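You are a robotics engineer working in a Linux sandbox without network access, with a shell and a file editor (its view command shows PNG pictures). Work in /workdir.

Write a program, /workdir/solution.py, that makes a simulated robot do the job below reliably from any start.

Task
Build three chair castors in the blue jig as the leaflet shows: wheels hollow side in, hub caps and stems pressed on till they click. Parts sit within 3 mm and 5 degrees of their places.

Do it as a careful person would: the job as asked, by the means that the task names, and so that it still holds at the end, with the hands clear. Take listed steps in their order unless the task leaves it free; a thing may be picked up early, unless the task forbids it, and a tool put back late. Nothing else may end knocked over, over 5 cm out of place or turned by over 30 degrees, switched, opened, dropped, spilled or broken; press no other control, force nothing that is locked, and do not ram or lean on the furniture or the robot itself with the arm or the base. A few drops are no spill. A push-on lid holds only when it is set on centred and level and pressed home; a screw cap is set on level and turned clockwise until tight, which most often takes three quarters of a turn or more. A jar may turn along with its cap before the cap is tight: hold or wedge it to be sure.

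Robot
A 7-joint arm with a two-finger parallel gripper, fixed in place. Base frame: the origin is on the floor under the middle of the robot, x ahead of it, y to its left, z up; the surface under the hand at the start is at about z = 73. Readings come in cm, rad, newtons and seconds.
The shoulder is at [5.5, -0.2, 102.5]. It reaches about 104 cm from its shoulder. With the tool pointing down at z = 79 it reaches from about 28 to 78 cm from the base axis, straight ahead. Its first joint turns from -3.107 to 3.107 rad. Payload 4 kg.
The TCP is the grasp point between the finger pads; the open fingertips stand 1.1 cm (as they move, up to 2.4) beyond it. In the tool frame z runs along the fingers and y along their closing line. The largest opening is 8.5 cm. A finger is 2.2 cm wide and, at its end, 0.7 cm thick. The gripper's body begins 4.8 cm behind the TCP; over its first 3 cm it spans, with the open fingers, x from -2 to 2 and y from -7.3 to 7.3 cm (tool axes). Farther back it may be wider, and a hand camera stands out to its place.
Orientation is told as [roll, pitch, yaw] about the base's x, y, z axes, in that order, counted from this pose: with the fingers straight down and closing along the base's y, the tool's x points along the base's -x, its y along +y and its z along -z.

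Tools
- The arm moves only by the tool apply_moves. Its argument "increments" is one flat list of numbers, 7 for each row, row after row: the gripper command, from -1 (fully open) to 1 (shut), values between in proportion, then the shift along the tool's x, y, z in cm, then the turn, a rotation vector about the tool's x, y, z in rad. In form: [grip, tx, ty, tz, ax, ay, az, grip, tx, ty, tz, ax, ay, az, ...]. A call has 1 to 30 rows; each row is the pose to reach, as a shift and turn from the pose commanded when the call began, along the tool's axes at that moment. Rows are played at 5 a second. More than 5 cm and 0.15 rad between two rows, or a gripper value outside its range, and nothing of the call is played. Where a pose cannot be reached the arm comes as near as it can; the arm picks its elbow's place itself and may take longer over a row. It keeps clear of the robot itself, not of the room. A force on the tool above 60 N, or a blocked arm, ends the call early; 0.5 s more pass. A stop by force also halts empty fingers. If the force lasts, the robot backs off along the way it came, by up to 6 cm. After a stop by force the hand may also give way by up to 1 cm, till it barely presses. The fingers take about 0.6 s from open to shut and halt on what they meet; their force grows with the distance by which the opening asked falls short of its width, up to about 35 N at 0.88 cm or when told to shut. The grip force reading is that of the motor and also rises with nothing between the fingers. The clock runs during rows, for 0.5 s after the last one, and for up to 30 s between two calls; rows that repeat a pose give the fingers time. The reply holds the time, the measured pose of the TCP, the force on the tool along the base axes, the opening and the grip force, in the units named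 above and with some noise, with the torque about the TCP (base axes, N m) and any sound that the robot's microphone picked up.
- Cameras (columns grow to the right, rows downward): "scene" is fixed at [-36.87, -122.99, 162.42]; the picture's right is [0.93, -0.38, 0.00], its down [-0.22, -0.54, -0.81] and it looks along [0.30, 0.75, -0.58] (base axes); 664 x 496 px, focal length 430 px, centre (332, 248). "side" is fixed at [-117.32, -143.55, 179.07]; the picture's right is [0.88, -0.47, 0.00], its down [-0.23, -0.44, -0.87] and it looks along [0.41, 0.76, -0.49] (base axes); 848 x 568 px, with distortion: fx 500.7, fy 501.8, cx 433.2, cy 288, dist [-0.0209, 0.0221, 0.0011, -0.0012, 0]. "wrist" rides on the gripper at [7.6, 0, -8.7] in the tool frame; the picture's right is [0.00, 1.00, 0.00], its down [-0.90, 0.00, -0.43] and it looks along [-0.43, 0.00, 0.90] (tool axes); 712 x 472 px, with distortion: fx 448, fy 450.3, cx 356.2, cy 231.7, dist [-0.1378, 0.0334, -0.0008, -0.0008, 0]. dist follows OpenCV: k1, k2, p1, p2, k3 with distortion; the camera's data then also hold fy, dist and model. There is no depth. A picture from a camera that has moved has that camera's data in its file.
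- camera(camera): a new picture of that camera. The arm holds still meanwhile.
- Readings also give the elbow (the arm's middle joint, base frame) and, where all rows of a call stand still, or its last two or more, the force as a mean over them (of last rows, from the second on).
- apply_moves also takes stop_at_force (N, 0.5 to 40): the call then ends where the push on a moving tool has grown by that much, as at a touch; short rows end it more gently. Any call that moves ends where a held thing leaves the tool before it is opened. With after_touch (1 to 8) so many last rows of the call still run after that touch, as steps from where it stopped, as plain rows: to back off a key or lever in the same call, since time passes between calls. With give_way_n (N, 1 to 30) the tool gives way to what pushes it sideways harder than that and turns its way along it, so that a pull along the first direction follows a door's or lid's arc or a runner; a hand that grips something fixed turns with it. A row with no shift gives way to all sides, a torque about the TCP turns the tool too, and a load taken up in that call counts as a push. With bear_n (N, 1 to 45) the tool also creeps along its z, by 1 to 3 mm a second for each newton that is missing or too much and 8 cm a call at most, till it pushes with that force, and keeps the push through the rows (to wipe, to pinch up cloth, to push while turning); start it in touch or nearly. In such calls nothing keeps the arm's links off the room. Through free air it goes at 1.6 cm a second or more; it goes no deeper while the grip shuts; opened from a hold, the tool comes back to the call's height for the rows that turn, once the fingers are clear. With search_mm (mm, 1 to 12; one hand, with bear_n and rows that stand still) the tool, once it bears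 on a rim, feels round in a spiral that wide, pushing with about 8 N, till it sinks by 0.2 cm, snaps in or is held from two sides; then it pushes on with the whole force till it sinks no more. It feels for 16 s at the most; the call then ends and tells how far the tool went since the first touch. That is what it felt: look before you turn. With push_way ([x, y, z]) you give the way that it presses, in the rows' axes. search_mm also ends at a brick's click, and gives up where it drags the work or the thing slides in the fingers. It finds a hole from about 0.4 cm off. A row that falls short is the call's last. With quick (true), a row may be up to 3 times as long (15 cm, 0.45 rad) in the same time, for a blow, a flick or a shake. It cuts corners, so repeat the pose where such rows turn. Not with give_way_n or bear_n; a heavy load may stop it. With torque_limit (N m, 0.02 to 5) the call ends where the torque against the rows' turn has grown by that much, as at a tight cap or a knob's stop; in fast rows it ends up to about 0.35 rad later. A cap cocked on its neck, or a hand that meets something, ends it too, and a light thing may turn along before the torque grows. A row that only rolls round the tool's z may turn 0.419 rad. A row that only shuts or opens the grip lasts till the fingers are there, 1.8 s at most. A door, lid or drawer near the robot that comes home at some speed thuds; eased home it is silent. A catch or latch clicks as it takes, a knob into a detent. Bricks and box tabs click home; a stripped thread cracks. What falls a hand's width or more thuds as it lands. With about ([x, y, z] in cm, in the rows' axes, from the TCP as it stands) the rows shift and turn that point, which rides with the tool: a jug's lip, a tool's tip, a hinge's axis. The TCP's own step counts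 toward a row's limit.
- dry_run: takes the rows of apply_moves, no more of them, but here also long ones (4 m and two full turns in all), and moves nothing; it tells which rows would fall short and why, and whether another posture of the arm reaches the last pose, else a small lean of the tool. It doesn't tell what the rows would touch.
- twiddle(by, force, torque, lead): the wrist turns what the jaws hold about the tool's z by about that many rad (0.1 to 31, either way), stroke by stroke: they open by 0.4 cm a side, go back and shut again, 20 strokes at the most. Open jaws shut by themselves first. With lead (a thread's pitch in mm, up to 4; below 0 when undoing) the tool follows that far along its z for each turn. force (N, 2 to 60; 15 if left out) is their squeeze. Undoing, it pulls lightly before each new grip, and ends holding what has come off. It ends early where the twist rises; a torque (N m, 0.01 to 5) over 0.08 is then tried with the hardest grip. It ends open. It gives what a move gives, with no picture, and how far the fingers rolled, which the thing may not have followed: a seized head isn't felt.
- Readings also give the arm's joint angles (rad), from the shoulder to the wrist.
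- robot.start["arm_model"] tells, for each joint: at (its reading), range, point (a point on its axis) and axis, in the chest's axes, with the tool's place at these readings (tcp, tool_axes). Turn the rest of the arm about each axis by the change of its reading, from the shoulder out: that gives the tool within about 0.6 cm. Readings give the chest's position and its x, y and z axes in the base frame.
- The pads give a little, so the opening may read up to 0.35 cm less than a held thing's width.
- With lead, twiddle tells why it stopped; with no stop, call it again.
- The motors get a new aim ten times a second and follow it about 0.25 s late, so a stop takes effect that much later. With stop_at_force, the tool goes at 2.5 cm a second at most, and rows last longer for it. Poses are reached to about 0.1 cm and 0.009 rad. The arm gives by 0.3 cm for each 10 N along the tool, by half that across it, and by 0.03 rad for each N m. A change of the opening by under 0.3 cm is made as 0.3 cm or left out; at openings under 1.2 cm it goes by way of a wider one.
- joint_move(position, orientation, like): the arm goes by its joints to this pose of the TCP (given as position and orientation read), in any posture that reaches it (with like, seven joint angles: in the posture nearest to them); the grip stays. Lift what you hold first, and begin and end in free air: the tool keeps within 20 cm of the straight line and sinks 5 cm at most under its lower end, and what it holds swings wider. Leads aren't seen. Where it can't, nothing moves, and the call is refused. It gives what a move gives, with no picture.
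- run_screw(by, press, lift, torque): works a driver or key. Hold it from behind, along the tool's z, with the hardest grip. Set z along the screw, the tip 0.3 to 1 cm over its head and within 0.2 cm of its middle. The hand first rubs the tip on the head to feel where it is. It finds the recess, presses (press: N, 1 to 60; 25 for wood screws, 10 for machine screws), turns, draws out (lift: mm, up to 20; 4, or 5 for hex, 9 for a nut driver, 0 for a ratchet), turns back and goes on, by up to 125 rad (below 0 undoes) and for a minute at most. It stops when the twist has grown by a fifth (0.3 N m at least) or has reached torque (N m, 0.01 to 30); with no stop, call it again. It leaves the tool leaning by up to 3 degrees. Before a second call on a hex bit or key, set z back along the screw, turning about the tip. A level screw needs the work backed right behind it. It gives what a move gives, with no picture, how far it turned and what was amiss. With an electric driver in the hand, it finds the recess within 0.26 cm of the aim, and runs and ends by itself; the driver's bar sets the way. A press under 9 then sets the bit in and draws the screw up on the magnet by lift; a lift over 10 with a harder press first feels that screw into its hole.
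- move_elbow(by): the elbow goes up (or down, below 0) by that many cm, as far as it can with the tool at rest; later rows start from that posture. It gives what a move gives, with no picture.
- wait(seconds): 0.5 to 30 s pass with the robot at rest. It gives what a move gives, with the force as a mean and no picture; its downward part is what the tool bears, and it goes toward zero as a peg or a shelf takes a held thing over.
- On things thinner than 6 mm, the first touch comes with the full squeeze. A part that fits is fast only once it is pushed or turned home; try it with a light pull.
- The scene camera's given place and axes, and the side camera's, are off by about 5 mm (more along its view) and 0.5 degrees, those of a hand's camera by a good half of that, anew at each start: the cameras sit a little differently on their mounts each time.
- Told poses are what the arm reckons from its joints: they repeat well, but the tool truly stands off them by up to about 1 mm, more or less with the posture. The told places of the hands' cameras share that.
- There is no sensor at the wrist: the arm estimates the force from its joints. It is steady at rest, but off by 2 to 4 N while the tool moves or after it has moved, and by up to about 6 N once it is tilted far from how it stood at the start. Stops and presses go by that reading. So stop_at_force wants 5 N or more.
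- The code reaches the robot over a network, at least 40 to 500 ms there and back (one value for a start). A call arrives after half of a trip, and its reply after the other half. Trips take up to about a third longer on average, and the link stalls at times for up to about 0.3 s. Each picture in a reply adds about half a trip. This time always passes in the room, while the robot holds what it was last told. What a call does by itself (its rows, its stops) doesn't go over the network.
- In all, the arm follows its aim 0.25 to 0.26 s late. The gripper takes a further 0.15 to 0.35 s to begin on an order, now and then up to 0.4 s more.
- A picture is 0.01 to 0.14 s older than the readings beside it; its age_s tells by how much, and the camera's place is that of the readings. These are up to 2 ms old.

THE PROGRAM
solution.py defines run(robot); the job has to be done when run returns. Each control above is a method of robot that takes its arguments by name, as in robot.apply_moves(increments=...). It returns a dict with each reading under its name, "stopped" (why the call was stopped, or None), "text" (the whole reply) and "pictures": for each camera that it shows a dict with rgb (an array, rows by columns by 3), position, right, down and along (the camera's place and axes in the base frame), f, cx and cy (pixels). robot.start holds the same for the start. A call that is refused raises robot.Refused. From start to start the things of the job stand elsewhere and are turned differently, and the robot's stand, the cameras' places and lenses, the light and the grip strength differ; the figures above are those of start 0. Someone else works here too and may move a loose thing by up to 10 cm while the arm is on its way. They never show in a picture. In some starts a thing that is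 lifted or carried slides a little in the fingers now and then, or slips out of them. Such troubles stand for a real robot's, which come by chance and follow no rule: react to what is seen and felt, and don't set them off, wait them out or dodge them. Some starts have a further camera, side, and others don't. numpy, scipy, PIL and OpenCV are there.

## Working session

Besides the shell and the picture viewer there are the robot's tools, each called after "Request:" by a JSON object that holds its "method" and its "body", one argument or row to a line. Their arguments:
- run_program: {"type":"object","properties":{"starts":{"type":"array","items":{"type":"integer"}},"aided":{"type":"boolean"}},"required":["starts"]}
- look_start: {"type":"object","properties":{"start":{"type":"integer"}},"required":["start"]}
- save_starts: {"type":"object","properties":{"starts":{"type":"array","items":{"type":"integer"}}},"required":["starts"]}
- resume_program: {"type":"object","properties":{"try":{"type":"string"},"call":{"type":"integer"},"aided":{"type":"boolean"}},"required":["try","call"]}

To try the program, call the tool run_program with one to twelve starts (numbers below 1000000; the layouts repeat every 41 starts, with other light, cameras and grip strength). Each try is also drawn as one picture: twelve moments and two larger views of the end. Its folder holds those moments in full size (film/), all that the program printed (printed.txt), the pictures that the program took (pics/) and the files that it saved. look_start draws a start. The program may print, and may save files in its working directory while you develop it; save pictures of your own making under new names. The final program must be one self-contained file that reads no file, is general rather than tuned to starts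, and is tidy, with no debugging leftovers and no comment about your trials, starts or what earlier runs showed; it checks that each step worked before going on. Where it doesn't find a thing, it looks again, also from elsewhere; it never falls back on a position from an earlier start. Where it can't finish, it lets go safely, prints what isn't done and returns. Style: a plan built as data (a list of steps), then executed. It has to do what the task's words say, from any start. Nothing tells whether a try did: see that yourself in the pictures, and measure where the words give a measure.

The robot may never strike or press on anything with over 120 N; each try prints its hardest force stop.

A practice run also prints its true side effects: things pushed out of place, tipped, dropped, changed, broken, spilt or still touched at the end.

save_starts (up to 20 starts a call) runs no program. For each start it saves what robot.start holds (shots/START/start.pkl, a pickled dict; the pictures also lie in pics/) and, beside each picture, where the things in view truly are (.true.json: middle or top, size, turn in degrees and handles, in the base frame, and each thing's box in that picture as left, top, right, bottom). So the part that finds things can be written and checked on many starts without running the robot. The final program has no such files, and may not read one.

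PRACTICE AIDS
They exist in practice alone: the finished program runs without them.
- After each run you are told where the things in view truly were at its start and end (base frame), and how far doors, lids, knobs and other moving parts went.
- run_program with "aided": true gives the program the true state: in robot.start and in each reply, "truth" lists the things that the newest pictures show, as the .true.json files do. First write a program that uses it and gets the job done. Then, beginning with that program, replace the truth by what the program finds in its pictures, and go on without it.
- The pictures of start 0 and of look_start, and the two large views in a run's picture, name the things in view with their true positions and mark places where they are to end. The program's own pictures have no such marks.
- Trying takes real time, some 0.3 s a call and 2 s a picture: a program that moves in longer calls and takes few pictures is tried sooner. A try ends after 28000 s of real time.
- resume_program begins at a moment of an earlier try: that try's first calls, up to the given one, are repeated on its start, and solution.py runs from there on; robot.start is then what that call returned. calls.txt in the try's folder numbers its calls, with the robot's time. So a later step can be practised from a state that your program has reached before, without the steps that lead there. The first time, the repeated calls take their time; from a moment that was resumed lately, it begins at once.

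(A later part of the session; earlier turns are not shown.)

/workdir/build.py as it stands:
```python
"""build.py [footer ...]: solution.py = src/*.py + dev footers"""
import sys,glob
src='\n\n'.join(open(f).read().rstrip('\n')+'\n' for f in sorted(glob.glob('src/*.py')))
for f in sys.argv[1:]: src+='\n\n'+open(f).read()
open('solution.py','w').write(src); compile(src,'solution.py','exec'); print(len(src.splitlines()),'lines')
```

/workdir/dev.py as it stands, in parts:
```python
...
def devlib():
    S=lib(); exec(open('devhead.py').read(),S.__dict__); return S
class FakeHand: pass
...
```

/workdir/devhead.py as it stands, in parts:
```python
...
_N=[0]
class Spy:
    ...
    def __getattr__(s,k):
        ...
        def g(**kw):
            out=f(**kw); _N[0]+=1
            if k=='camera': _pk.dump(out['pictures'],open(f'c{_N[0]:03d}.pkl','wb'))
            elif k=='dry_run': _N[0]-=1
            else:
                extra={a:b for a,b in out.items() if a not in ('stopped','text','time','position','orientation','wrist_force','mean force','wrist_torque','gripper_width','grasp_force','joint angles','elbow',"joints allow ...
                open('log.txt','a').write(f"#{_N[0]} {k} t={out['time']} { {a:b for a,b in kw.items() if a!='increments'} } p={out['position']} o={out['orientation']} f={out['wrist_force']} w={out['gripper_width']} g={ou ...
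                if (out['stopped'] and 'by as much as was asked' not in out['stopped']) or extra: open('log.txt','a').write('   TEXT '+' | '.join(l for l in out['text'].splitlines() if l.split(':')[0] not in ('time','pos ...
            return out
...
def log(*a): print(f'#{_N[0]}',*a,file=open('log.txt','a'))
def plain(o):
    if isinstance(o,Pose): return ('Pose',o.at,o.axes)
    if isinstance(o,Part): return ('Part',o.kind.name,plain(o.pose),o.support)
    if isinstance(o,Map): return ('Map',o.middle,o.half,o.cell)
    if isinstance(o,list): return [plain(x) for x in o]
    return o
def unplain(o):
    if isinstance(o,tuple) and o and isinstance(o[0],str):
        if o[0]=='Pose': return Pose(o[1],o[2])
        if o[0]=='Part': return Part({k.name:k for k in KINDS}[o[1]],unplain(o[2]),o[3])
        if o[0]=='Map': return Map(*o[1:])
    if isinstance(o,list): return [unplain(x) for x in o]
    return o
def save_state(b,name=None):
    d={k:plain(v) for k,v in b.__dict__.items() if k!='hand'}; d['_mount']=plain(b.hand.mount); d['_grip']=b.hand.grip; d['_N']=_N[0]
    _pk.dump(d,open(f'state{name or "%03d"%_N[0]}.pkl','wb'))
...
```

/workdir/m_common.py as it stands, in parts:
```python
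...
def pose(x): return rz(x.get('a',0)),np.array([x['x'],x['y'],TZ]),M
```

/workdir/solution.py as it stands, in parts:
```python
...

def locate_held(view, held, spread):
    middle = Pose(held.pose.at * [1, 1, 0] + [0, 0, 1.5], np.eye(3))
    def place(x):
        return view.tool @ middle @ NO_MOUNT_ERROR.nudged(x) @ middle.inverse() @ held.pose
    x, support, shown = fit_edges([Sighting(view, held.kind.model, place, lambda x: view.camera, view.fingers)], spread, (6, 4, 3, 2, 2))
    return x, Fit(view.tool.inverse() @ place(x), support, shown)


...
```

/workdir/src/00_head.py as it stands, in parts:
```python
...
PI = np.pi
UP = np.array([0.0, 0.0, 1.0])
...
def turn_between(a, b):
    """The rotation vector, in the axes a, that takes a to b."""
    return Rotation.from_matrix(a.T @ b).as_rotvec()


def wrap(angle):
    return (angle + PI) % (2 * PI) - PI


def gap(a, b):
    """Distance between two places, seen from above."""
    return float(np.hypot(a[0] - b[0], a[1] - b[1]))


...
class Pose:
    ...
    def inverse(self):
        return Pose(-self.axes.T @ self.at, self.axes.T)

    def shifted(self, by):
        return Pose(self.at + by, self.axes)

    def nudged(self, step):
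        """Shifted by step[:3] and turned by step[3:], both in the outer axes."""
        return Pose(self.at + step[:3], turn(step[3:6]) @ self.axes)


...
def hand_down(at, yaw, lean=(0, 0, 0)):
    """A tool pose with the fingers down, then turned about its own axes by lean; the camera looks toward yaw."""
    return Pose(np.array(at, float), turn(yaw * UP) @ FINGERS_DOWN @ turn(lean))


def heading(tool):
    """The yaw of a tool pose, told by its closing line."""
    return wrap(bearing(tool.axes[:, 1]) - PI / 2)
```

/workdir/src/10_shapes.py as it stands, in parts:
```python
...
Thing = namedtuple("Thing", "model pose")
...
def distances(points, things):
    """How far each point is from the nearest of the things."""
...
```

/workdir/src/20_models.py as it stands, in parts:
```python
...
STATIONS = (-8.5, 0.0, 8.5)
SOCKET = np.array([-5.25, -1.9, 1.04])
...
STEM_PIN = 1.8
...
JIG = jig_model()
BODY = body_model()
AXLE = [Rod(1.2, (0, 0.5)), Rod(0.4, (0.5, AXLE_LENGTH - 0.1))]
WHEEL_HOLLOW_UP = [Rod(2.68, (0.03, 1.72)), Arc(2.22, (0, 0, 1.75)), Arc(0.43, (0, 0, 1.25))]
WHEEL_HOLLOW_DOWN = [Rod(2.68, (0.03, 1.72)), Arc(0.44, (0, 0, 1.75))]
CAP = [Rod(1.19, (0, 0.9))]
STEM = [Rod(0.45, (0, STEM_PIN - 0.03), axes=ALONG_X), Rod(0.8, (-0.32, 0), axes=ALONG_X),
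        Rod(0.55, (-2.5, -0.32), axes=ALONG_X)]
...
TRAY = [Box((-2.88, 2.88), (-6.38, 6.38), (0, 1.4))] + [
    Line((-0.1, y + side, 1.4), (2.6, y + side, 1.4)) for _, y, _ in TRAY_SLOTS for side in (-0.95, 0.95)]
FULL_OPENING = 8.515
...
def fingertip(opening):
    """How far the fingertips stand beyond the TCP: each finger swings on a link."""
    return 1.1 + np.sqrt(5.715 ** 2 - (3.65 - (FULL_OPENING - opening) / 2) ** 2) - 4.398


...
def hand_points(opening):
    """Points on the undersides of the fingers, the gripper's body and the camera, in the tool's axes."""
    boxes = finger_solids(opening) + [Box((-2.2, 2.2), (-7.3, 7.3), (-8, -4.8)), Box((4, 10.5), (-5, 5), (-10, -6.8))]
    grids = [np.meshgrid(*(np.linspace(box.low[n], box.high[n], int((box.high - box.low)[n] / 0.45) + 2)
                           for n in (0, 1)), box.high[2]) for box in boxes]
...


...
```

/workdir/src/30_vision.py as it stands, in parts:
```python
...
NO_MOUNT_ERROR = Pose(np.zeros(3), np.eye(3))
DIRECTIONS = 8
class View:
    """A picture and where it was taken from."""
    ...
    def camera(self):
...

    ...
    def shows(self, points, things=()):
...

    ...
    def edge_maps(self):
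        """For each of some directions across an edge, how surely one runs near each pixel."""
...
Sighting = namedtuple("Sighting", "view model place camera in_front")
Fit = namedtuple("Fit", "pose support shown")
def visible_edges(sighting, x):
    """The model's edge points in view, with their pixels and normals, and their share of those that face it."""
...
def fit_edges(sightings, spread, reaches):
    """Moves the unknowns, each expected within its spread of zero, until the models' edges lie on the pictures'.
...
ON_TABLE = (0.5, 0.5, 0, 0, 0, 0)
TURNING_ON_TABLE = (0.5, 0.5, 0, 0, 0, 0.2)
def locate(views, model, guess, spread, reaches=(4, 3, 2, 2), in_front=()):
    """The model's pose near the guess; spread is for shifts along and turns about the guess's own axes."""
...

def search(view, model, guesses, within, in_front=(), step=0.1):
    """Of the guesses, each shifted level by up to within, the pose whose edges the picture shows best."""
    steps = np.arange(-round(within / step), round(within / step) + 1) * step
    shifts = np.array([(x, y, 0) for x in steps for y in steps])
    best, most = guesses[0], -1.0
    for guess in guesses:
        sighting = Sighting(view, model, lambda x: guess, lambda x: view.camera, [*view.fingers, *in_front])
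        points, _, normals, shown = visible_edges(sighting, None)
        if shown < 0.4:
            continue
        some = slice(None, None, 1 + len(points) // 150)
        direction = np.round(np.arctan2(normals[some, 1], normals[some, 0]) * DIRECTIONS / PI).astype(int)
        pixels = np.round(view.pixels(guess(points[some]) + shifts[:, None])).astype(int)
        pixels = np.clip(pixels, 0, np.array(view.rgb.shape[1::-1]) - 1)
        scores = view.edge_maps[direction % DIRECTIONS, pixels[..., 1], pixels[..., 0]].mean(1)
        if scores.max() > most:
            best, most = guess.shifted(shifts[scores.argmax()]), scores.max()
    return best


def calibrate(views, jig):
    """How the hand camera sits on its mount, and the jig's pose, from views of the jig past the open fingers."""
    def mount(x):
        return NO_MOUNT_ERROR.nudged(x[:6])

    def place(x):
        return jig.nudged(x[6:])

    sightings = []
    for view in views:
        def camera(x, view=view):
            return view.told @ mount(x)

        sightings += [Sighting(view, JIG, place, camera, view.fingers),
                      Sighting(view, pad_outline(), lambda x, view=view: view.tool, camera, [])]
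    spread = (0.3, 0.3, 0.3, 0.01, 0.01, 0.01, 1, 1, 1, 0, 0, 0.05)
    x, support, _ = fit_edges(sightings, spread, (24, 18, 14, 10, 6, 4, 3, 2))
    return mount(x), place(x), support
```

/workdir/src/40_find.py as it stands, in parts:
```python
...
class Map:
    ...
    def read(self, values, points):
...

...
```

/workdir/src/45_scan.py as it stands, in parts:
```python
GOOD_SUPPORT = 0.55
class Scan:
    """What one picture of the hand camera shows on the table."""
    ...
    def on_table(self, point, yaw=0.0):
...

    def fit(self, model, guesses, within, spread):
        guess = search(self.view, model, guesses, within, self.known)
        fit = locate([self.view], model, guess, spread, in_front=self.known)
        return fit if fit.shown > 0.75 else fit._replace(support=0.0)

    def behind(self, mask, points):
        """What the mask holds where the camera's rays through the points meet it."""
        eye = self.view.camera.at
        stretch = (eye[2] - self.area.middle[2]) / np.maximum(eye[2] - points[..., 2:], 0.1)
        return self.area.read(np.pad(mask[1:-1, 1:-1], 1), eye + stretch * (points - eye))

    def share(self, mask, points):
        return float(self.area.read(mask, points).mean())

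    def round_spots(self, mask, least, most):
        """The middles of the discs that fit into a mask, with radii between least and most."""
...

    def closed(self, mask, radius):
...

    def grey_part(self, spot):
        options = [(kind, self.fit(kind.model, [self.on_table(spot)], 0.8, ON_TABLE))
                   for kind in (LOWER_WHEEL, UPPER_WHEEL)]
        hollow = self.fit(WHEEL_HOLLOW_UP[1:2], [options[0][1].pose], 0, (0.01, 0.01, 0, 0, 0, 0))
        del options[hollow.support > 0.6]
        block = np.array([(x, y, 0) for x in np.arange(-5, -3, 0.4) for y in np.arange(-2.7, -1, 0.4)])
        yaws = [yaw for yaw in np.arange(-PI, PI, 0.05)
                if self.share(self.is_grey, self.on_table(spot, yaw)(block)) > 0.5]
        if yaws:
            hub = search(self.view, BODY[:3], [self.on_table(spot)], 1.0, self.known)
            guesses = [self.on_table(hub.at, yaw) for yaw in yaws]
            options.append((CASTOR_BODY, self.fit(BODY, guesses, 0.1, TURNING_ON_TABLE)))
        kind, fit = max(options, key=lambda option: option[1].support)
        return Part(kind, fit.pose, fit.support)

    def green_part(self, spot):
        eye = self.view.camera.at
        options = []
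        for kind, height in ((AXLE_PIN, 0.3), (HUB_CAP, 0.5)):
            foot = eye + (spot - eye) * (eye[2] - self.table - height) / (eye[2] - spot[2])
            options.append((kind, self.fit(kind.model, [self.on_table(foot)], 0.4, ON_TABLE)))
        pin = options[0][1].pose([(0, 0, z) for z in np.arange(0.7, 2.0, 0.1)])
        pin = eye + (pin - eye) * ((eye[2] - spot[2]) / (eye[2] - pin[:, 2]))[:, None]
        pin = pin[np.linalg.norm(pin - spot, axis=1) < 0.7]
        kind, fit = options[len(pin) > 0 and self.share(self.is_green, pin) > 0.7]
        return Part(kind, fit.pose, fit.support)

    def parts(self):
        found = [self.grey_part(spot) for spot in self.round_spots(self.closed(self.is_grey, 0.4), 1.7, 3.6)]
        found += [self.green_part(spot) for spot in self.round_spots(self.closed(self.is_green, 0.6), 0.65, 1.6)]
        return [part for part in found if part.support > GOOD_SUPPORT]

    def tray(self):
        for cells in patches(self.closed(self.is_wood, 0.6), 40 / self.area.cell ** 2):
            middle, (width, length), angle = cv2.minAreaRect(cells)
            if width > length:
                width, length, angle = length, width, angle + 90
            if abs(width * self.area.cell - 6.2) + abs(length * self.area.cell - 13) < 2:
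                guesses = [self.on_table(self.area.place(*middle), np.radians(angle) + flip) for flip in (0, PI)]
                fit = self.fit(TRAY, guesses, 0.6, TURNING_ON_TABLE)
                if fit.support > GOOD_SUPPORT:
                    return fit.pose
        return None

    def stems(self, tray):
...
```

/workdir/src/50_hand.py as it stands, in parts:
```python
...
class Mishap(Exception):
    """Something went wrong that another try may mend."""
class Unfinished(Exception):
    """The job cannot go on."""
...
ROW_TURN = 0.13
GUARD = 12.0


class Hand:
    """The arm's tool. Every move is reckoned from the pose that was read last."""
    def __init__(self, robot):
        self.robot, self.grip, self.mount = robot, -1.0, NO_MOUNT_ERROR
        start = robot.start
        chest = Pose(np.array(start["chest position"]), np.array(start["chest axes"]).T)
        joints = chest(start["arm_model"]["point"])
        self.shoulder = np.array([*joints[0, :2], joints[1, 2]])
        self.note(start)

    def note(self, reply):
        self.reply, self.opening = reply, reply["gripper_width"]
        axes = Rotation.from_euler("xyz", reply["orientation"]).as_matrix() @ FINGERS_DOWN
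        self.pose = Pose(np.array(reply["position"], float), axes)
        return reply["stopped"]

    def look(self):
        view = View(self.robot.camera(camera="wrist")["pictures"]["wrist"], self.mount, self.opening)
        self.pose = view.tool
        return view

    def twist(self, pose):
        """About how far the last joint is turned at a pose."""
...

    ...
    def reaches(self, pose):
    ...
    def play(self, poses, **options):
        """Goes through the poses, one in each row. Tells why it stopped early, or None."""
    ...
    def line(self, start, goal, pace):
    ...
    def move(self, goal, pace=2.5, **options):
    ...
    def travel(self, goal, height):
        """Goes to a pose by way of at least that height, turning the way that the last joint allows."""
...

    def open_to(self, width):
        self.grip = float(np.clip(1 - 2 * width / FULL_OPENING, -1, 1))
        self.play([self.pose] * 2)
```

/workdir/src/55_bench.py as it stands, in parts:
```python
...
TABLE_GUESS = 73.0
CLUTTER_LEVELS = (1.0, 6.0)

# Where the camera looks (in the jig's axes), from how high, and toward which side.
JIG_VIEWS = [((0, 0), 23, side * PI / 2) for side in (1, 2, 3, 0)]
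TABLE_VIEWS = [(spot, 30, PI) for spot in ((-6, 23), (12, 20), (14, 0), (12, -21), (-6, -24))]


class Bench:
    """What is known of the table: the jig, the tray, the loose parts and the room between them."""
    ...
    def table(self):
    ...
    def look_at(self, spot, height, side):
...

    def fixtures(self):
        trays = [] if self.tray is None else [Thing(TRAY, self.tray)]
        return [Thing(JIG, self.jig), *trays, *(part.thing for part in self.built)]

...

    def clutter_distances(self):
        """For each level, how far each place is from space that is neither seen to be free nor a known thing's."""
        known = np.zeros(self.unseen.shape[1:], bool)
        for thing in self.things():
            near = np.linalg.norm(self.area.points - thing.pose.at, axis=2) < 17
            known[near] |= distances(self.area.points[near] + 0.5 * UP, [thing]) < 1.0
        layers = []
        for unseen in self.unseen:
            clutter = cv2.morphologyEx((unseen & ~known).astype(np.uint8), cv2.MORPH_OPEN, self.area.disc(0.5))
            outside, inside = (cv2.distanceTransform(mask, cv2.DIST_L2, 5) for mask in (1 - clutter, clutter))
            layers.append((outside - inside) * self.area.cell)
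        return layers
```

```bash
cd /workdir; cat > src/25_parts.py <<'E'
# A way to hold a part: the point between the fingertips in the part's axes,
# the hand's yaw against the part's (None for any), the width there, and how
# much less it is liked than the best.
Grip = namedtuple("Grip", "tips yaw width cost")


@dataclass(frozen=True, eq=False)
class Kind:
    """A kind of part: it goes to its seat (in a station's axes) along way, and meets its mate entry before it."""
    name: str
    model: list
    seat: tuple
    entry: float
    grips: tuple
    round: bool = True
    way: tuple = (0, 0, -1)


PAST_HOOD = np.radians(15)

AXLE_PIN = Kind("axle", AXLE, (0, 0, -0.5), 0.5, (Grip((0, 0, 3.4), None, 0.8, 0),))
LOWER_WHEEL = Kind("lower wheel", WHEEL_HOLLOW_UP, (0, 0, 0), 5.5, (Grip((0, 0, 0.3), None, 5.5, 0),))
CASTOR_BODY = Kind("body", BODY, (0, 0, 1.3), 4.2,
                   (Grip((0, 0, 0.68), PAST_HOOD, 4.8, 0), Grip((0, 0, 1.68), None, 1.8, 1.5)), round=False)
UPPER_WHEEL = Kind("upper wheel", WHEEL_HOLLOW_DOWN, (0, 0, 2.92), 2.08, (Grip((0, 0, 0.45), None, 5.5, 0),))
HUB_CAP = Kind("hub cap", CAP, (0, 0, 4.8), 0.7, (Grip((0, 0, 0.2), None, 2.4, 0),))
CASTOR_STEM = Kind("stem", STEM, tuple(SOCKET + [0, 0, 1.3]), STEM_PIN, (Grip((-1.47, 0, -0.2), 0.0, 1.1, 0),),
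                   round=False, way=(1, 0, 0))
KINDS = (AXLE_PIN, LOWER_WHEEL, CASTOR_BODY, UPPER_WHEEL, HUB_CAP, CASTOR_STEM)


@dataclass(eq=False)
class Part:
    kind: Kind
    pose: Pose
    support: float = 1.0

    @property
    def thing(self):
        return Thing(self.kind.model, self.pose)


@dataclass(frozen=True)
class Step:
    kind: Kind
    station: int
    action: object

    def seat(self, jig):
        return jig @ Pose.level(np.array(self.kind.seat) + [0, STATIONS[self.station], 0])

    def __str__(self):
        return f"{self.kind.name} of castor {self.station + 1}"
E
python - <<'E'
p='src/50_hand.py'; s=open(p).read()
s=s.replace("""        self.robot, self.grip, self.mount = robot, -1.0, NO_MOUNT_ERROR
""","""        self.robot, self.grip, self.mount, self.heard = robot, -1.0, NO_MOUNT_ERROR, ""
""")
s=s.replace("""        self.reply, self.opening = reply, reply["gripper_width"]
""","""        self.reply, self.opening = reply, reply["gripper_width"]
        self.heard += str(reply.get("heard", ""))
""")
s=s.replace("""        view = View(self.robot.camera(camera="wrist")["pictures"]["wrist"], self.mount, self.opening)
""","""        reply = self.robot.camera(camera="wrist")
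        self.heard += str(reply.get("heard", ""))
        view = View(reply["pictures"]["wrist"], self.mount, self.opening)
""")
s=s.replace("GUARD = 12.0\n","TOUCH = 7.0\n")
s=s.replace('''    def open_to(self, width):
        self.grip = float(np.clip(1 - 2 * width / FULL_OPENING, -1, 1))
        self.play([self.pose] * 2)
''','''    def feel(self, *legs):
        """Goes slowly along legs, each a goal and a pace. Tells whether it touched something."""
        poses = [self.pose]
        for goal, pace in legs:
            poses += self.line(poses[-1], goal, pace)
        return self.play(poses[1:], stop_at_force=TOUCH) is not None

    def aim_fingers(self, width):
        self.grip = float(np.clip(1 - 2 * width / FULL_OPENING, -1, 1))

    def open_to(self, width):
        self.aim_fingers(width)
        self.play([self.pose] * 2)

    @property
    def holding(self):
        return self.grip == 1 and self.opening > 0.3

    @property
    def force(self):
        return np.array(self.reply["wrist_force"])
''')
open(p,'w').write(s)

p='src/45_scan.py'; s=open(p).read()
a=s.index('    def parts(self)'); b=s.index('    def tray(self)')
s=s[:a]+'''    def parts(self, expected=()):
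        """The parts at the coloured spots, and where some are expected."""
        found = []
        for mask, closing, radii, identify, kinds in (
                (self.is_grey, 0.4, (1.7, 3.6), self.grey_part, (LOWER_WHEEL, UPPER_WHEEL, CASTOR_BODY)),
                (self.is_green, 0.6, (0.65, 1.6), self.green_part, (AXLE_PIN, HUB_CAP))):
            spots = self.round_spots(self.closed(mask, closing), *radii)
            hints = [self.cast(part.pose((0, 0, 0.4 * radii[0]))) for part in expected if part.kind in kinds]
            spots += [hint for hint in hints if all(gap(hint, spot) > 0.7 for spot in spots)]
            found += map(identify, spots)
        return [part for part in found if part.support > GOOD_SUPPORT]

'''+s[b:]
s=s.replace('''    def behind(self, mask, points):
        """What the mask holds where the camera's rays through the points meet it."""
        eye = self.view.camera.at
        stretch = (eye[2] - self.area.middle[2]) / np.maximum(eye[2] - points[..., 2:], 0.1)
        return self.area.read(np.pad(mask[1:-1, 1:-1], 1), eye + stretch * (points - eye))

    def share(self, mask, points):
        return float(self.area.read(mask, points).mean())
''','''    def cast(self, points):
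        """Where the camera's rays through the points meet the level of the masks."""
        eye = self.view.camera.at
        return eye + (points - eye) * (eye[2] - self.area.middle[2]) / np.maximum(eye[2] - points[..., 2:], 0.1)

    def behind(self, mask, points):
        return self.area.read(np.pad(mask[1:-1, 1:-1], 1), self.cast(points))

    def share(self, mask, points):
        return float(self.area.read(mask, points).mean())
''')
s=s.replace('''        pin = options[0][1].pose([(0, 0, z) for z in np.arange(0.7, 2.0, 0.1)])
        pin = eye + (pin - eye) * ((eye[2] - spot[2]) / (eye[2] - pin[:, 2]))[:, None]
''','''        pin = self.cast(options[0][1].pose([(0, 0, z) for z in np.arange(0.7, 2.0, 0.1)]))
''')
open(p,'w').write(s)

p='src/55_bench.py'; s=open(p).read()
s=s.replace('''TABLE_VIEWS = [(spot, 30, PI) for spot in ((-6, 23), (12, 20), (14, 0), (12, -21), (-6, -24))]
''','''TABLE_VIEWS = [((x, y), 30, PI / 2) for x, y in ((8, -27), (10, -6), (8, 20), (-4, 22), (-6, -22))]
MORE_VIEWS = [(spot, height, side) for height, side in ((26, PI), (26, -PI / 2), (34, 0))
              for spot in ((-9, -30), (-9, -14), (-9, 10), (-9, 25), (10, 25), (16, 8), (16, -10), (10, -28))]
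''')
s=s.replace('''        for view in views:
            self.take_in(view)
''','''        for view in views:
            self.take_in(view)
        self.look_for({kind: len(STATIONS) for kind in KINDS})
''')
a=s.index('    def fixtures'); b=s.index('    def clutter_distances')
s=s[:a]+'''    def look_for(self, wanted):
        """Looks from more places, the nearest first, until so many parts of each kind are known."""
        left = list(MORE_VIEWS)
        while left and any(len(self.all_of(kind)) < count for kind, count in wanted.items()):
            where = min((where for where in left if where[1:] == left[0][1:]),
                        key=lambda where: gap(self.jig((*where[0], 0)), self.hand.pose.at))
            left.remove(where)
            self.take_in(self.look_at(*where))

    def all_of(self, kind):
        return [part for part in self.loose if part.kind is kind]

    def assembly(self):
        return [Thing(JIG, self.jig), *(Thing(step.kind.model, step.seat(self.jig)) for step in self.built)]

    def things(self, but=None):
        trays = [] if self.tray is None else [Thing(TRAY, self.tray)]
        return self.assembly() + trays + [part.thing for part in self.loose if part is not but]

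    def take_in(self, view, doubted=None):
        """Adds what a picture shows. Forgets parts where it shows the bare table, and the doubted one."""
        scan = Scan(view, self.table, self.table_colour, self.assembly())
        tray = scan.tray()
        self.tray = self.tray if tray is None else tray
        found = scan.parts([doubted] if doubted else []) + ([] if self.tray is None else scan.stems(self.tray))
        self.loose = [part for part in self.loose
                      if part is not doubted and not scan.behind(scan.is_bare, part.pose(PART_CORE)).all()]
        for part in found:
            twins = [other for other in self.loose if gap(other.pose.at, part.pose.at) < 1.5]
            if all(part.support > twin.support for twin in twins):
                self.loose = [other for other in self.loose if other not in twins] + [part]
        for unseen, level in zip(self.unseen, CLUTTER_LEVELS):
            unseen &= ~scan.behind(scan.is_bare, self.area.points + level * UP)

'''+s[b:]
s=s.replace("CLUTTER_LEVELS = (1.0, 6.0)\n","CLUTTER_LEVELS = (1.0, 6.0)\nPART_CORE = [(x, y, 0.3) for x in (-0.5, 0, 0.5) for y in (-0.5, 0, 0.5)]\n")
open(p,'w').write(s)

p='devhead.py'; s=open(p).read()
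s=s.replace("""    if isinstance(o,Map): return ('Map'""","""    if isinstance(o,Step): return ('Step',o.kind.name,o.station)
    if isinstance(o,Map): return ('Map'""")
s=s.replace("""        if o[0]=='Map':""","""        if o[0]=='Step': return next(s for s in PLAN if (s.kind.name,s.station)==o[1:])
        if o[0]=='Map':""")
s=s.replace("elif k=='dry_run': _N[0]-=1","elif k=='dry_run': pass")
s=s.replace("if (out['stopped'] and 'by as much as was asked' not in out['stopped']) or extra: open","if (out['stopped'] and 'by as much as was asked' not in out['text']) or (extra and extra!={'heard':'snap'}): open")
open(p,'w').write(s)
E
cat > src/60_pick.py <<'E'
# ----------------------------------------------------------------- picking

CARRY_HEIGHT = 8.0
CLEAR_HEIGHT = 19.0
FINGER_PLAY = 0.5
LEANS = np.radians([0, 8, -8, 16, -16, 24, -24])
ALL_ROUND = np.arange(-PI, PI, PI / 12)

Grasp = namedtuple("Grasp", "cost part grip on_part")
Held = namedtuple("Held", "kind grip pose source")


def tool_on(grip, yaw, lean):
    """The tool's pose in the part's axes."""
    tips = hand_down(np.array(grip.tips) + 0.65 * abs(np.sin(lean)) * UP, yaw, (0, lean, 0))
    return Pose(tips((0, 0, -fingertip(grip.width))), tips.axes)


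class Room:
    """Judges tool poses by the room that the hand has there."""

    def __init__(self, bench):
        self.bench, self.hand, self.clutter = bench, bench.hand, bench.clutter_distances()

    def strain(self, tool, rise):
        """What a pose costs the arm, if it reaches it and the one above it."""
        if not (self.hand.reaches(tool) and self.hand.reaches(tool.shifted(rise * UP))):
            return np.inf
        return 1.5 * (PI - tool.lean) + 0.1 * abs(self.hand.twist(tool))

    def crowding(self, tool, grip, but=None):
        points = tool(hand_points(grip.width + 2 * FINGER_PLAY))
        height = points[:, 2] - self.bench.table
        low, high = (self.bench.area.read(layer, points) for layer in self.clutter)
        unknown = np.where(height > CLUTTER_LEVELS[1] - 1, high, low).min()
        near = [thing for thing in self.bench.things(but) if gap(thing.pose.at, tool.at) < 28]
        known = distances(points[height < CARRY_HEIGHT], near).min(initial=np.inf)
        return 4 * max(0, 0.8 - known) ** 2 + 30 * max(0, 0.1 - known) + 0.3 * max(0, 1.0 - unknown)

    def cheapest(self, options):
        """Of (cost, tool, grip, part left out, payload), the cost with crowding and the payload of the best."""
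        best = np.inf, None
        for cost, tool, grip, but, payload in sorted(options, key=lambda option: option[0]):
            if cost >= best[0]:
                break
            best = min(best, (cost + self.crowding(tool, grip, but), payload), key=lambda option: option[0])
        return best

    def deliveries(self, step, grip, in_hand):
        """The tool poses that put a held part on its seat, as options."""
        seat = step.seat(self.bench.jig)
        spins = [0.0]
        if step.kind.round:
            spins = ALL_ROUND + seat.yaw - heading(seat @ in_hand.inverse())
        tools = [seat @ Pose.level((0, 0, 0), spin) @ in_hand.inverse() for spin in spins]
        rise = self.bench.table + CARRY_HEIGHT - seat.at[2]
        return [(self.strain(tool, rise), tool, grip, None, tool) for tool in tools]

    def best_grasp(self, step, parts):
        options = []
        for grip in step.kind.grips:
            for lean in LEANS:
                onward = None
                for yaw in ALL_ROUND if grip.yaw is None else (grip.yaw, grip.yaw + PI):
                    on_part = tool_on(grip, yaw, lean)
                    if onward is None or not step.kind.round:
                        onward = min(option[0] for option in self.deliveries(step, grip, on_part.inverse()))
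                    for part in parts:
                        tool = part.pose @ on_part
                        cost = grip.cost + onward + self.strain(tool, self.bench.table + CARRY_HEIGHT - part.pose.at[2])
                        options.append((cost, tool, grip, part, (part, grip, on_part)))
        cost, choice = self.cheapest(options)
        if choice is None:
            raise Unfinished(f"no {step.kind.name} was found within reach")
        return Grasp(cost, *choice)


def lifted(bench, tool, opening, height=CARRY_HEIGHT):
    """The pose above a tool pose with the fingertips at a height over the table."""
    tips = tool((0, 0, fingertip(opening)))
    return tool.shifted((bench.table + height - tips[2]) * UP)


def approach(bench, step):
    """Brings the open hand over a part that a close look bears out, and tells how to take it."""
    hand, seen = bench.hand, None
    for _ in range(8):
        bench.look_for({step.kind: 1})
        grasp = Room(bench).best_grasp(step, [seen] if seen else bench.all_of(step.kind))
        opening = grasp.grip.width + 2 * FINGER_PLAY
        above = lifted(bench, grasp.part.pose @ grasp.on_part, opening)
        if seen and gap(above.at, hand.pose.at) < 1 and np.linalg.norm(turn_between(above.axes, hand.pose.axes)) < 0.3:
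            return grasp
        hand.aim_fingers(opening)
        short = gap(hand.pose.at, bench.jig.at) < 15 or gap(hand.pose.at, above.at) < 12
        hand.travel(above, above.at[2] + (0 if short else CLEAR_HEIGHT - CARRY_HEIGHT))
        bench.take_in(hand.look(), doubted=grasp.part)
        near = [part for part in bench.all_of(step.kind) if gap(part.pose.at, grasp.part.pose.at) < 1.5]
        seen = near[0] if near else None
        log("above", step, round(grasp.cost, 2), grasp.grip.width, round(np.degrees(PI - above.lean)), seen and (seen.pose.at - grasp.part.pose.at, round(seen.support, 2)))
    raise Mishap("no part stayed where it was seen")


def pick(bench, step):
    hand, kind = bench.hand, step.kind
    _, part, grip, on_part = approach(bench, step)
    tool = part.pose @ on_part
    if hand.feel((tool.shifted((hand.pose.at[2] - tool.at[2] - 0.7) * UP), 1.0), (tool.shifted(UP), 0.5), (tool, 0.25)):
        if hand.pose.at[2] > tool.at[2] + 0.25:
            raise Mishap("the fingers met something on the way down")
    fit = locate([hand.look()], kind.model, part.pose, ON_TABLE if kind.round else TURNING_ON_TABLE,
                 in_front=bench.things(but=part))
    log("down", fit.pose.at - part.pose.at, round(fit.support, 2), hand.pose.at - tool.at)
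    if fit.support < 0.4 or gap(fit.pose(grip.tips), part.pose(grip.tips)) > 0.3:
        raise Mishap("the part is no longer between the fingers")
    in_hand = on_part.inverse()
    offset = hand.pose.inverse()(fit.pose(grip.tips)) - in_hand(grip.tips)
    hand.open_to(0)
    log("shut", hand.opening, offset)
    if abs(hand.opening - grip.width) > 0.4:
        raise Mishap("the fingers did not close on the part")
    bench.loose.remove(part)
    return Held(kind, grip, in_hand.shifted(offset * [1, 0, 1]), fit.pose)
E
cat > src/70_fit.py <<'E'
# ----------------------------------------------------------------- fitting

HOVER = 0.7
ENTRY_TRIES = [(0.0, 0.0)] * 2 + [(radius * np.cos(angle), radius * np.sin(angle))
                                  for radius in (0.12, 0.24) for angle in np.arange(6) * PI / 3]
CRADLE_DEPTH = 0.86


def locate_held(view, held):
    """The held part's pose in the tool's axes: where it was, unless it is seen to have slid."""
    middle = Pose(held.pose(held.grip.tips) - [0, 0, 0.5], np.eye(3))

    def slid(x):
        return view.tool @ middle @ NO_MOUNT_ERROR.nudged(x) @ middle.inverse() @ held.pose

    def fit(start, spread, reaches):
        sighting = Sighting(view, held.kind.model, lambda x: slid(start + x), lambda x: view.camera, view.fingers)
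        x, support, shown = fit_edges([sighting], spread, reaches)
        return start + x, Fit(view.tool.inverse() @ slid(start + x), support, shown)

    spin = 0.05 * (held.kind is CASTOR_BODY)
    x, firm = fit(np.zeros(6), (0.05, 0.05, 0.03, 0.003, 0.005, spin), (4, 3, 2, 2))
    starts = [np.array([dx, 0, dz, 0, tilt, 0]) for dx in np.arange(-0.6, 0.61, 0.15)
              for dz in (0, 0.3, 0.6, 1.0) for tilt in np.arange(-0.3, 0.31, 0.1)]
    start = max(starts, key=lambda x: edge_score(view, held.kind.model, slid(x)))
    y, loose = fit(start, (0.3, 0.05, 0.3, 0.01, 0.1, spin), (6, 4, 3, 2, 2))
    log("held", x, round(firm.support, 2), "| loose", y, round(loose.support, 2))
    return loose if loose.support > firm.support + 0.08 else firm


class Fitting:
    """A held part on the way to its seat."""

    def __init__(self, bench, step, held):
        self.bench, self.hand, self.step, self.held = bench, bench.hand, step, held
        self.kind, self.seat = step.kind, step.seat(bench.jig)
        self.way = bench.jig.axes @ step.kind.way
        self.tool = None

    def short_by(self, distance):
        return self.tool.shifted(-distance * self.way)

    def left(self):
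        return float((self.tool.at - self.hand.pose.at) @ self.way)

    def bring(self):
        room = Room(self.bench)
        _, self.tool = room.cheapest(room.deliveries(self.step, self.held.grip, self.held.pose))
        if self.tool is None:
            raise Mishap("the seat is out of reach with this grip")
        height = self.tool.at[2] + self.bench.table + CARRY_HEIGHT - self.seat.at[2]
        self.hand.travel(self.short_by(self.kind.entry + HOVER), height)

    def aim(self):
        """Measures the part in the hand and the jig in one picture, and the tool's pose at the seat from them."""
        view = self.hand.look()
        if not self.hand.holding:
            raise Mishap("the part slipped out")
        fit = locate_held(view, self.held)
        jig = locate([view], JIG, self.bench.jig, (0.1, 0.1, 0.03, 0, 0, 0.002),
                     in_front=[Thing(self.kind.model, view.tool @ fit.pose), *self.bench.assembly()[1:]])
        log("jig", jig.pose.at - self.bench.jig.at, round(jig.support, 2), round(jig.shown, 2))
        if fit.support < 0.35:
            raise Mishap("the part cannot be made out in the hand")
        self.held, self.seat = self.held._replace(pose=fit.pose), self.step.seat(jig.pose)
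        upright = self.seat @ fit.pose.inverse()
        spin = wrap(heading(self.tool) - heading(upright)) if self.kind.round else 0.0
        self.tool = self.seat @ Pose.level((0, 0, 0), spin) @ fit.pose.inverse()

    def enter(self):
        """Starts the part on its mate, trying round the aim where it meets the rim."""
        hand, entry = self.hand, self.kind.entry
        across = np.cross(self.way, self.seat.axes[:, 1]), self.seat.axes[:, 1]
        for count, offset in enumerate(ENTRY_TRIES):
            if count < 2:
                self.aim()
                aimed = self.tool
            self.tool = aimed.shifted(np.dot(offset, across))
            touched = hand.feel((self.short_by(entry + 0.3), 0.4), (self.short_by(max(entry - 0.7, -0.2)), 0.12))
            log("enter", count, touched, hand.pose.at - self.short_by(entry).at, hand.force)
            if not hand.holding:
                raise Mishap("the part slipped out")
            if self.left() < entry - 0.28:
                return
            hand.move(self.short_by(entry + HOVER))
        raise Mishap("the part does not go on")

    def lower(self, to):
        """Goes on until the part is that far from its seat, or touches."""
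        if self.left() > to + 0.15:
            self.hand.feel((self.short_by(min(to + 0.7, self.left())), 0.4), (self.short_by(to), 0.12))
        log("lower", self.hand.pose.at - self.tool.at, self.hand.force)

    def press_home(self):
        """Pushes harder and harder until it clicks, then takes the load off."""
        hand, start, rest = self.hand, self.hand.pose.at, self.hand.force
        for pushes in range(1, 14):
            if "snap" in hand.heard or "click" in hand.heard or (rest - hand.force) @ self.way > 32 or self.left() < -0.6:
                break
            hand.move(hand.pose.shifted(0.2 * self.way))
        log("press", pushes, hand.heard, hand.pose.at - self.tool.at, hand.force)
        hand.move(hand.pose.shifted(min(0, (hand.pose.at - start) @ self.way - 0.2 * (pushes - 1)) * self.way))
        if not ("snap" in hand.heard or "click" in hand.heard):
            raise Mishap("no click was heard")

    def let_go(self):
        hand = self.hand
        hand.open_to(hand.opening + 2 * FINGER_PLAY)
        hand.move(lifted(self.bench, hand.pose, hand.opening, CARRY_HEIGHT + 0.5))

    def inspect(self):
        """The part's pose against its seat, as seen from above, or None."""
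        view = self.hand.look()
        others = [thing for thing in self.bench.assembly() if self.kind is not AXLE_PIN or thing.model is not JIG]
        guesses = [self.seat.shifted(-back * self.way) for back in (0, 0.3, 0.6)]
        fit = max((locate([view], self.kind.model, guess, (0.1, 0.1, 0.2, 0.03, 0.03, 0.05 * (not self.kind.round)),
                          in_front=others) for guess in guesses), key=lambda fit: fit.support)
        off = self.seat.inverse() @ fit.pose
        log("after", off.at, turn_between(np.eye(3), off.axes), round(fit.support, 2), round(fit.shown, 2))
        return off if fit.support > 0.45 else None


def set_down(fitting):
    fitting.enter()
    fitting.lower(-0.3)
    fitting.let_go()


def set_in_cradle(fitting):
    fitting.enter()
    fitting.lower(CRADLE_DEPTH + 0.3)
    fitting.aim()
    fitting.hand.feel((fitting.short_by(CRADLE_DEPTH + 0.15), 0.3), (fitting.short_by(CRADLE_DEPTH - 0.2), 0.1))
    fitting.let_go()


def press_on(fitting):
    fitting.hand.heard = ""
    fitting.enter()
    fitting.lower(0.1)
    fitting.press_home()
    fitting.let_go()
E
cat > src/80_plan.py <<'E'
# -------------------------------------------------------------------- plan

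LEAFLET = [(AXLE_PIN, set_down), (LOWER_WHEEL, set_down), (CASTOR_BODY, set_in_cradle),
           (UPPER_WHEEL, set_down), (HUB_CAP, press_on), (CASTOR_STEM, press_on)]
PLAN = [Step(kind, station, action) for kind, action in LEAFLET for station in range(len(STATIONS))]
TRIES = 4


def carry_out(bench, step):
    hand = bench.hand
    for _ in range(TRIES):
        try:
            fitting = Fitting(bench, step, pick(bench, step))
            fitting.bring()
            step.action(fitting)
            fitting.inspect()
            bench.built.append(step)
            return
        except Mishap as mishap:
            print(f"{step}: {mishap}")
            log("MISHAP", mishap)
            hand.look()
            if hand.holding:
                raise Unfinished("still holding")
            hand.move(lifted(bench, hand.pose, hand.opening))
            hand.open_to(FULL_OPENING)
            here = bench.jig.inverse()(hand.pose.at)[:2]
            for side in (PI, PI / 2):
                bench.take_in(bench.look_at(here, 26, side))
    raise Unfinished(f"the {step} failed")


def run(robot):
    hand = Hand(robot)
    try:
        bench = Bench(hand)
        for step in PLAN:
            carry_out(bench, step)
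    except Unfinished as reason:
        print("Not done:", reason)
E
python - <<'E'
p='/workdir/src/30_vision.py'; s=open(p).read()
a=s.index('def search('); b=s.index('def calibrate')
s=s[:a]+'''def edge_scores(view, model, pose, shifts, in_front=()):
    """How well the picture shows the model's edges at a pose, for each of some shifts."""
    sighting = Sighting(view, model, lambda x: pose, lambda x: view.camera, [*view.fingers, *in_front])
    points, _, normals, shown = visible_edges(sighting, None)
    if shown < 0.4:
        return np.zeros(len(shifts))
    some = slice(None, None, 1 + len(points) // 150)
    direction = np.round(np.arctan2(normals[some, 1], normals[some, 0]) * DIRECTIONS / PI).astype(int)
    pixels = np.round(view.pixels(pose(points[some]) + shifts[:, None])).astype(int)
    pixels = np.clip(pixels, 0, np.array(view.rgb.shape[1::-1]) - 1)
    return view.edge_maps[direction % DIRECTIONS, pixels[..., 1], pixels[..., 0]].mean(1)


def level_shifts(within, step=0.1):
    steps = np.arange(-round(within / step), round(within / step) + 1) * step
    return np.array([(x, y, 0) for x in steps for y in steps])


def search(view, model, guesses, shifts, in_front=()):
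    """Of the guesses, each moved by each of the shifts, the pose whose edges the picture shows best."""
    scores = np.array([edge_scores(view, model, guess, shifts, in_front) for guess in guesses])
    guess, shift = np.unravel_index(scores.argmax(), scores.shape)
    return guesses[guess].shifted(shifts[shift])


'''+s[b:]
open(p,'w').write(s)
p='/workdir/src/45_scan.py'; s=open(p).read()
s=s.replace("guesses, within, self.known)","guesses, level_shifts(within), self.known)").replace("[self.on_table(spot)], 1.0, self.known)","[self.on_table(spot)], level_shifts(1.0), self.known)")
open(p,'w').write(s)
p='/workdir/src/70_fit.py'; s=open(p).read()
a=s.index('def locate_held'); b=s.index('class Fitting')
s=s[:a]+'''def locate_held(view, held):
    """The held part's pose in the tool's axes: where it was, unless it is seen to have slid."""
    model, before = held.kind.model, view.tool @ held.pose
    pivot = before(held.grip.tips) - 0.5 * view.tool.axes[:, 2]

    def slid(pose, x):
        pads = Pose(pivot, view.tool.axes)
        return pads @ NO_MOUNT_ERROR.nudged(x) @ pads.inverse() @ pose

    def fit(guess, spread, reaches):
        sighting = Sighting(view, model, lambda x: slid(guess, x), lambda x: view.camera, view.fingers)
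        x, support, shown = fit_edges([sighting], spread, reaches)
        return Fit(view.tool.inverse() @ slid(guess, x), support, shown)

    spin = 0.05 * (held.kind is CASTOR_BODY)
    firm = fit(before, (0.05, 0.05, 0.03, 0.003, 0.005, spin), (4, 3, 2, 2))
    tilts = [slid(before, np.array([0, 0, 0, 0, tilt, 0])) for tilt in np.arange(-0.4, 0.41, 0.05)]
    shifts = np.array([(x, 0, z) for x in np.arange(-1, 1.01, 0.08) for z in np.arange(-0.2, 1.3, 0.15)])
    loose = fit(search(view, model, tilts, shifts @ view.tool.axes.T), (0.3, 0.05, 0.3, 0.01, 0.1, spin), (6, 4, 3, 2, 2))
    log("held", *[f"{f.pose(held.grip.tips) - held.pose(held.grip.tips)} {Rotation.from_matrix(f.pose.axes @ held.pose.axes.T).as_rotvec()} {f.support:.2f} |" for f in (firm, loose)])
    return loose if loose.support > firm.support + 0.08 else firm


'''+s[b:]
open(p,'w').write(s)
E
cat > e5.py <<'E'
_carry=carry_out
def carry_out(b,step):
    save_state(b); _carry(b,step)
_run=run
def run(robot):
    t=_time.process_time(); _run(Spy(robot)); print('cpu',round(_time.process_time()-t))
E
cat > lg.sh <<'E'
#!/bin/bash
# lg.sh start [pattern] : short log of the newest try of a start
d=$(ls -d /workdir/runs/*_start$1 | tail -1); echo $d; grep -v ' apply_moves ' $d/log.txt | grep -E "${2:-.}" | sed -E 's/ +/ /g; s/array//g; s/([ \[-])0\./\1./g' | cut -c1-190
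E
chmod +x lg.sh; python build.py devhead.py e5.py
```

```text
1346 lines
```

Request:
{"method": "run_program", "body": {
  "starts": [1,2,3,4]
}}

```text
start 1: the program ran to its end; ended at 1344 s after 709 calls; force stops 0; side effects: none; picture: runs/014_start1/film.png
truly, at the start (base frame, cm): 
truly, at the end (base frame, cm): axle pin middle [39.9, -42.7, 76.7], turned -124.0 degrees; castor wheel middle [27.9, -54.8, 75.1], turned -87.0 degrees; castor wheel middle [40.0, -42.7, 78.0], turned -138.0 degrees; castor body middle [26.7, -54.0, 76.6], turned -135.0 degrees; axle pin middle [27.9, -54.8, 76.7], turned 90.0 degrees; castor wheel middle [34.0, -48.8, 75.1], turned -54.0 degrees; castor wheel middle [27.9, -54.8, 78.0], turned -140.0 degrees; castor body middle [38.7, -41.9, 76.6], turned -135.0 degrees; axle pin middle [34.0, -48.8, 76.7], turned -116.0 degrees; castor wheel middle [40.0, -42.7, 75.1], turned -43.0 degrees; castor wheel middle [34.0, -48.8, 78.0], turned -135.0 degrees; castor body middle [32.7, -48.0, 76.6], turned -135.0 degrees; hub cap middle [27.9, -54.8, 79.5], turned 166.0 degrees; castor stem middle [28.7, -37.3, 74.6], turned -135.0 degrees; hub cap middle [54.3, -59.3, 74.2], turned 93.0 degrees; castor stem middle [25.7, -40.4, 74.6], turned -135.0 degrees
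lower wheel of castor 2: the part is no longer between the fingers
upper wheel of castor 3: the hand did not get there (stopped in row 8: the held thing left the tool; the commanded pose is now the measured one)
hub cap of castor 3: the hand did not get there (stopped in row 15: the held thing left the tool; the commanded pose is now the measured one)
hub cap of castor 3: no part stayed where it was seen
hub cap of castor 3: no part stayed where it was seen
hub cap of castor 3: no part stayed where it was seen
Not done: the hub cap of castor 3 failed
cpu 126

start 2: the program ran to its end; ended at 516 s after 269 calls; force stops 0; side effects: castor cap1 is still touched; picture: runs/014_start2/film.png
truly, at the start (base frame, cm): 
truly, at the end (base frame, cm): axle pin middle [23.3, -59.4, 76.7], turned 148.0 degrees; castor wheel middle [23.4, -59.4, 75.1], turned 76.0 degrees; castor wheel middle [29.4, -53.4, 78.0], turned -110.0 degrees; castor body middle [22.1, -58.7, 76.6], turned -135.0 degrees; axle pin middle [17.3, -65.4, 76.7], turned 100.0 degrees; castor wheel middle [29.4, -53.3, 75.1], turned 145.0 degrees; castor wheel middle [23.3, -59.5, 78.0], turned -133.0 degrees; castor body middle [28.1, -52.5, 76.6], turned -135.0 degrees; axle pin middle [29.4, -53.4, 76.7], turned -50.0 degrees; castor wheel middle [17.3, -65.4, 75.1], turned 13.0 degrees; castor wheel middle [17.3, -65.4, 78.0], turned -123.0 degrees; castor body middle [16.1, -64.6, 76.6], turned -135.0 degrees; hub cap middle [23.3, -59.4, 79.5], turned -114.0 degrees; castor stem middle [18.1, -47.9, 74.6], turned -135.0 degrees; hub cap middle [29.3, -53.5, 80.9], turned -3.0 degrees; castor stem middle [15.1, -51.0, 74.6], turned -135.0 degrees
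hub cap of castor 3: the part does not go on
Not done: still holding
cpu 26

start 3: the program ran to its end; ended at 197 s after 110 calls; force stops 0; side effects: none; picture: runs/014_start3/film.png
truly, at the start (base frame, cm): 
truly, at the end (base frame, cm): 
axle of castor 3: the hand did not get there (stopped in row 17: the held thing left the tool; the commanded pose is now the measured one)
Not done: no axle was found within reach
cpu 19

start 4: the program ran to its end; ended at 613 s after 274 calls; force stops 0; side effects: castor cap2 is still touched; picture: runs/014_start4/film.png
truly, at the start (base frame, cm): 
truly, at the end (base frame, cm): axle pin middle [40.2, -43.1, 76.8], turned -17.0 degrees; castor wheel middle [28.0, -54.8, 75.1], turned 144.0 degrees; castor wheel middle [34.0, -48.8, 78.0], turned -158.0 degrees; castor body middle [26.7, -54.1, 76.6], turned -135.0 degrees; axle pin middle [34.0, -48.8, 76.7], turned 146.0 degrees; castor wheel middle [34.0, -48.8, 75.1], turned 31.0 degrees; castor wheel middle [28.0, -54.9, 78.0], turned -139.0 degrees; castor body middle [39.0, -42.2, 77.0], turned -140.0 degrees; axle pin middle [28.0, -54.8, 76.7], turned 171.0 degrees; castor wheel middle [40.0, -42.9, 75.3], turned -76.0 degrees; castor wheel middle [40.3, -43.2, 78.3], turned 22.0 degrees; castor body middle [32.8, -48.0, 76.6], turned -135.0 degrees; hub cap middle [28.0, -54.8, 79.5], turned 137.0 degrees; castor stem middle [28.7, -37.3, 74.6], turned -135.0 degrees; hub cap middle [34.0, -48.8, 79.5], turned -123.0 degrees; castor stem middle [25.7, -40.4, 74.6], turned -135.0 degrees
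lower wheel of castor 1: the part is no longer between the fingers
hub cap of castor 3: the part does not go on
Not done: still holding
cpu 28
```

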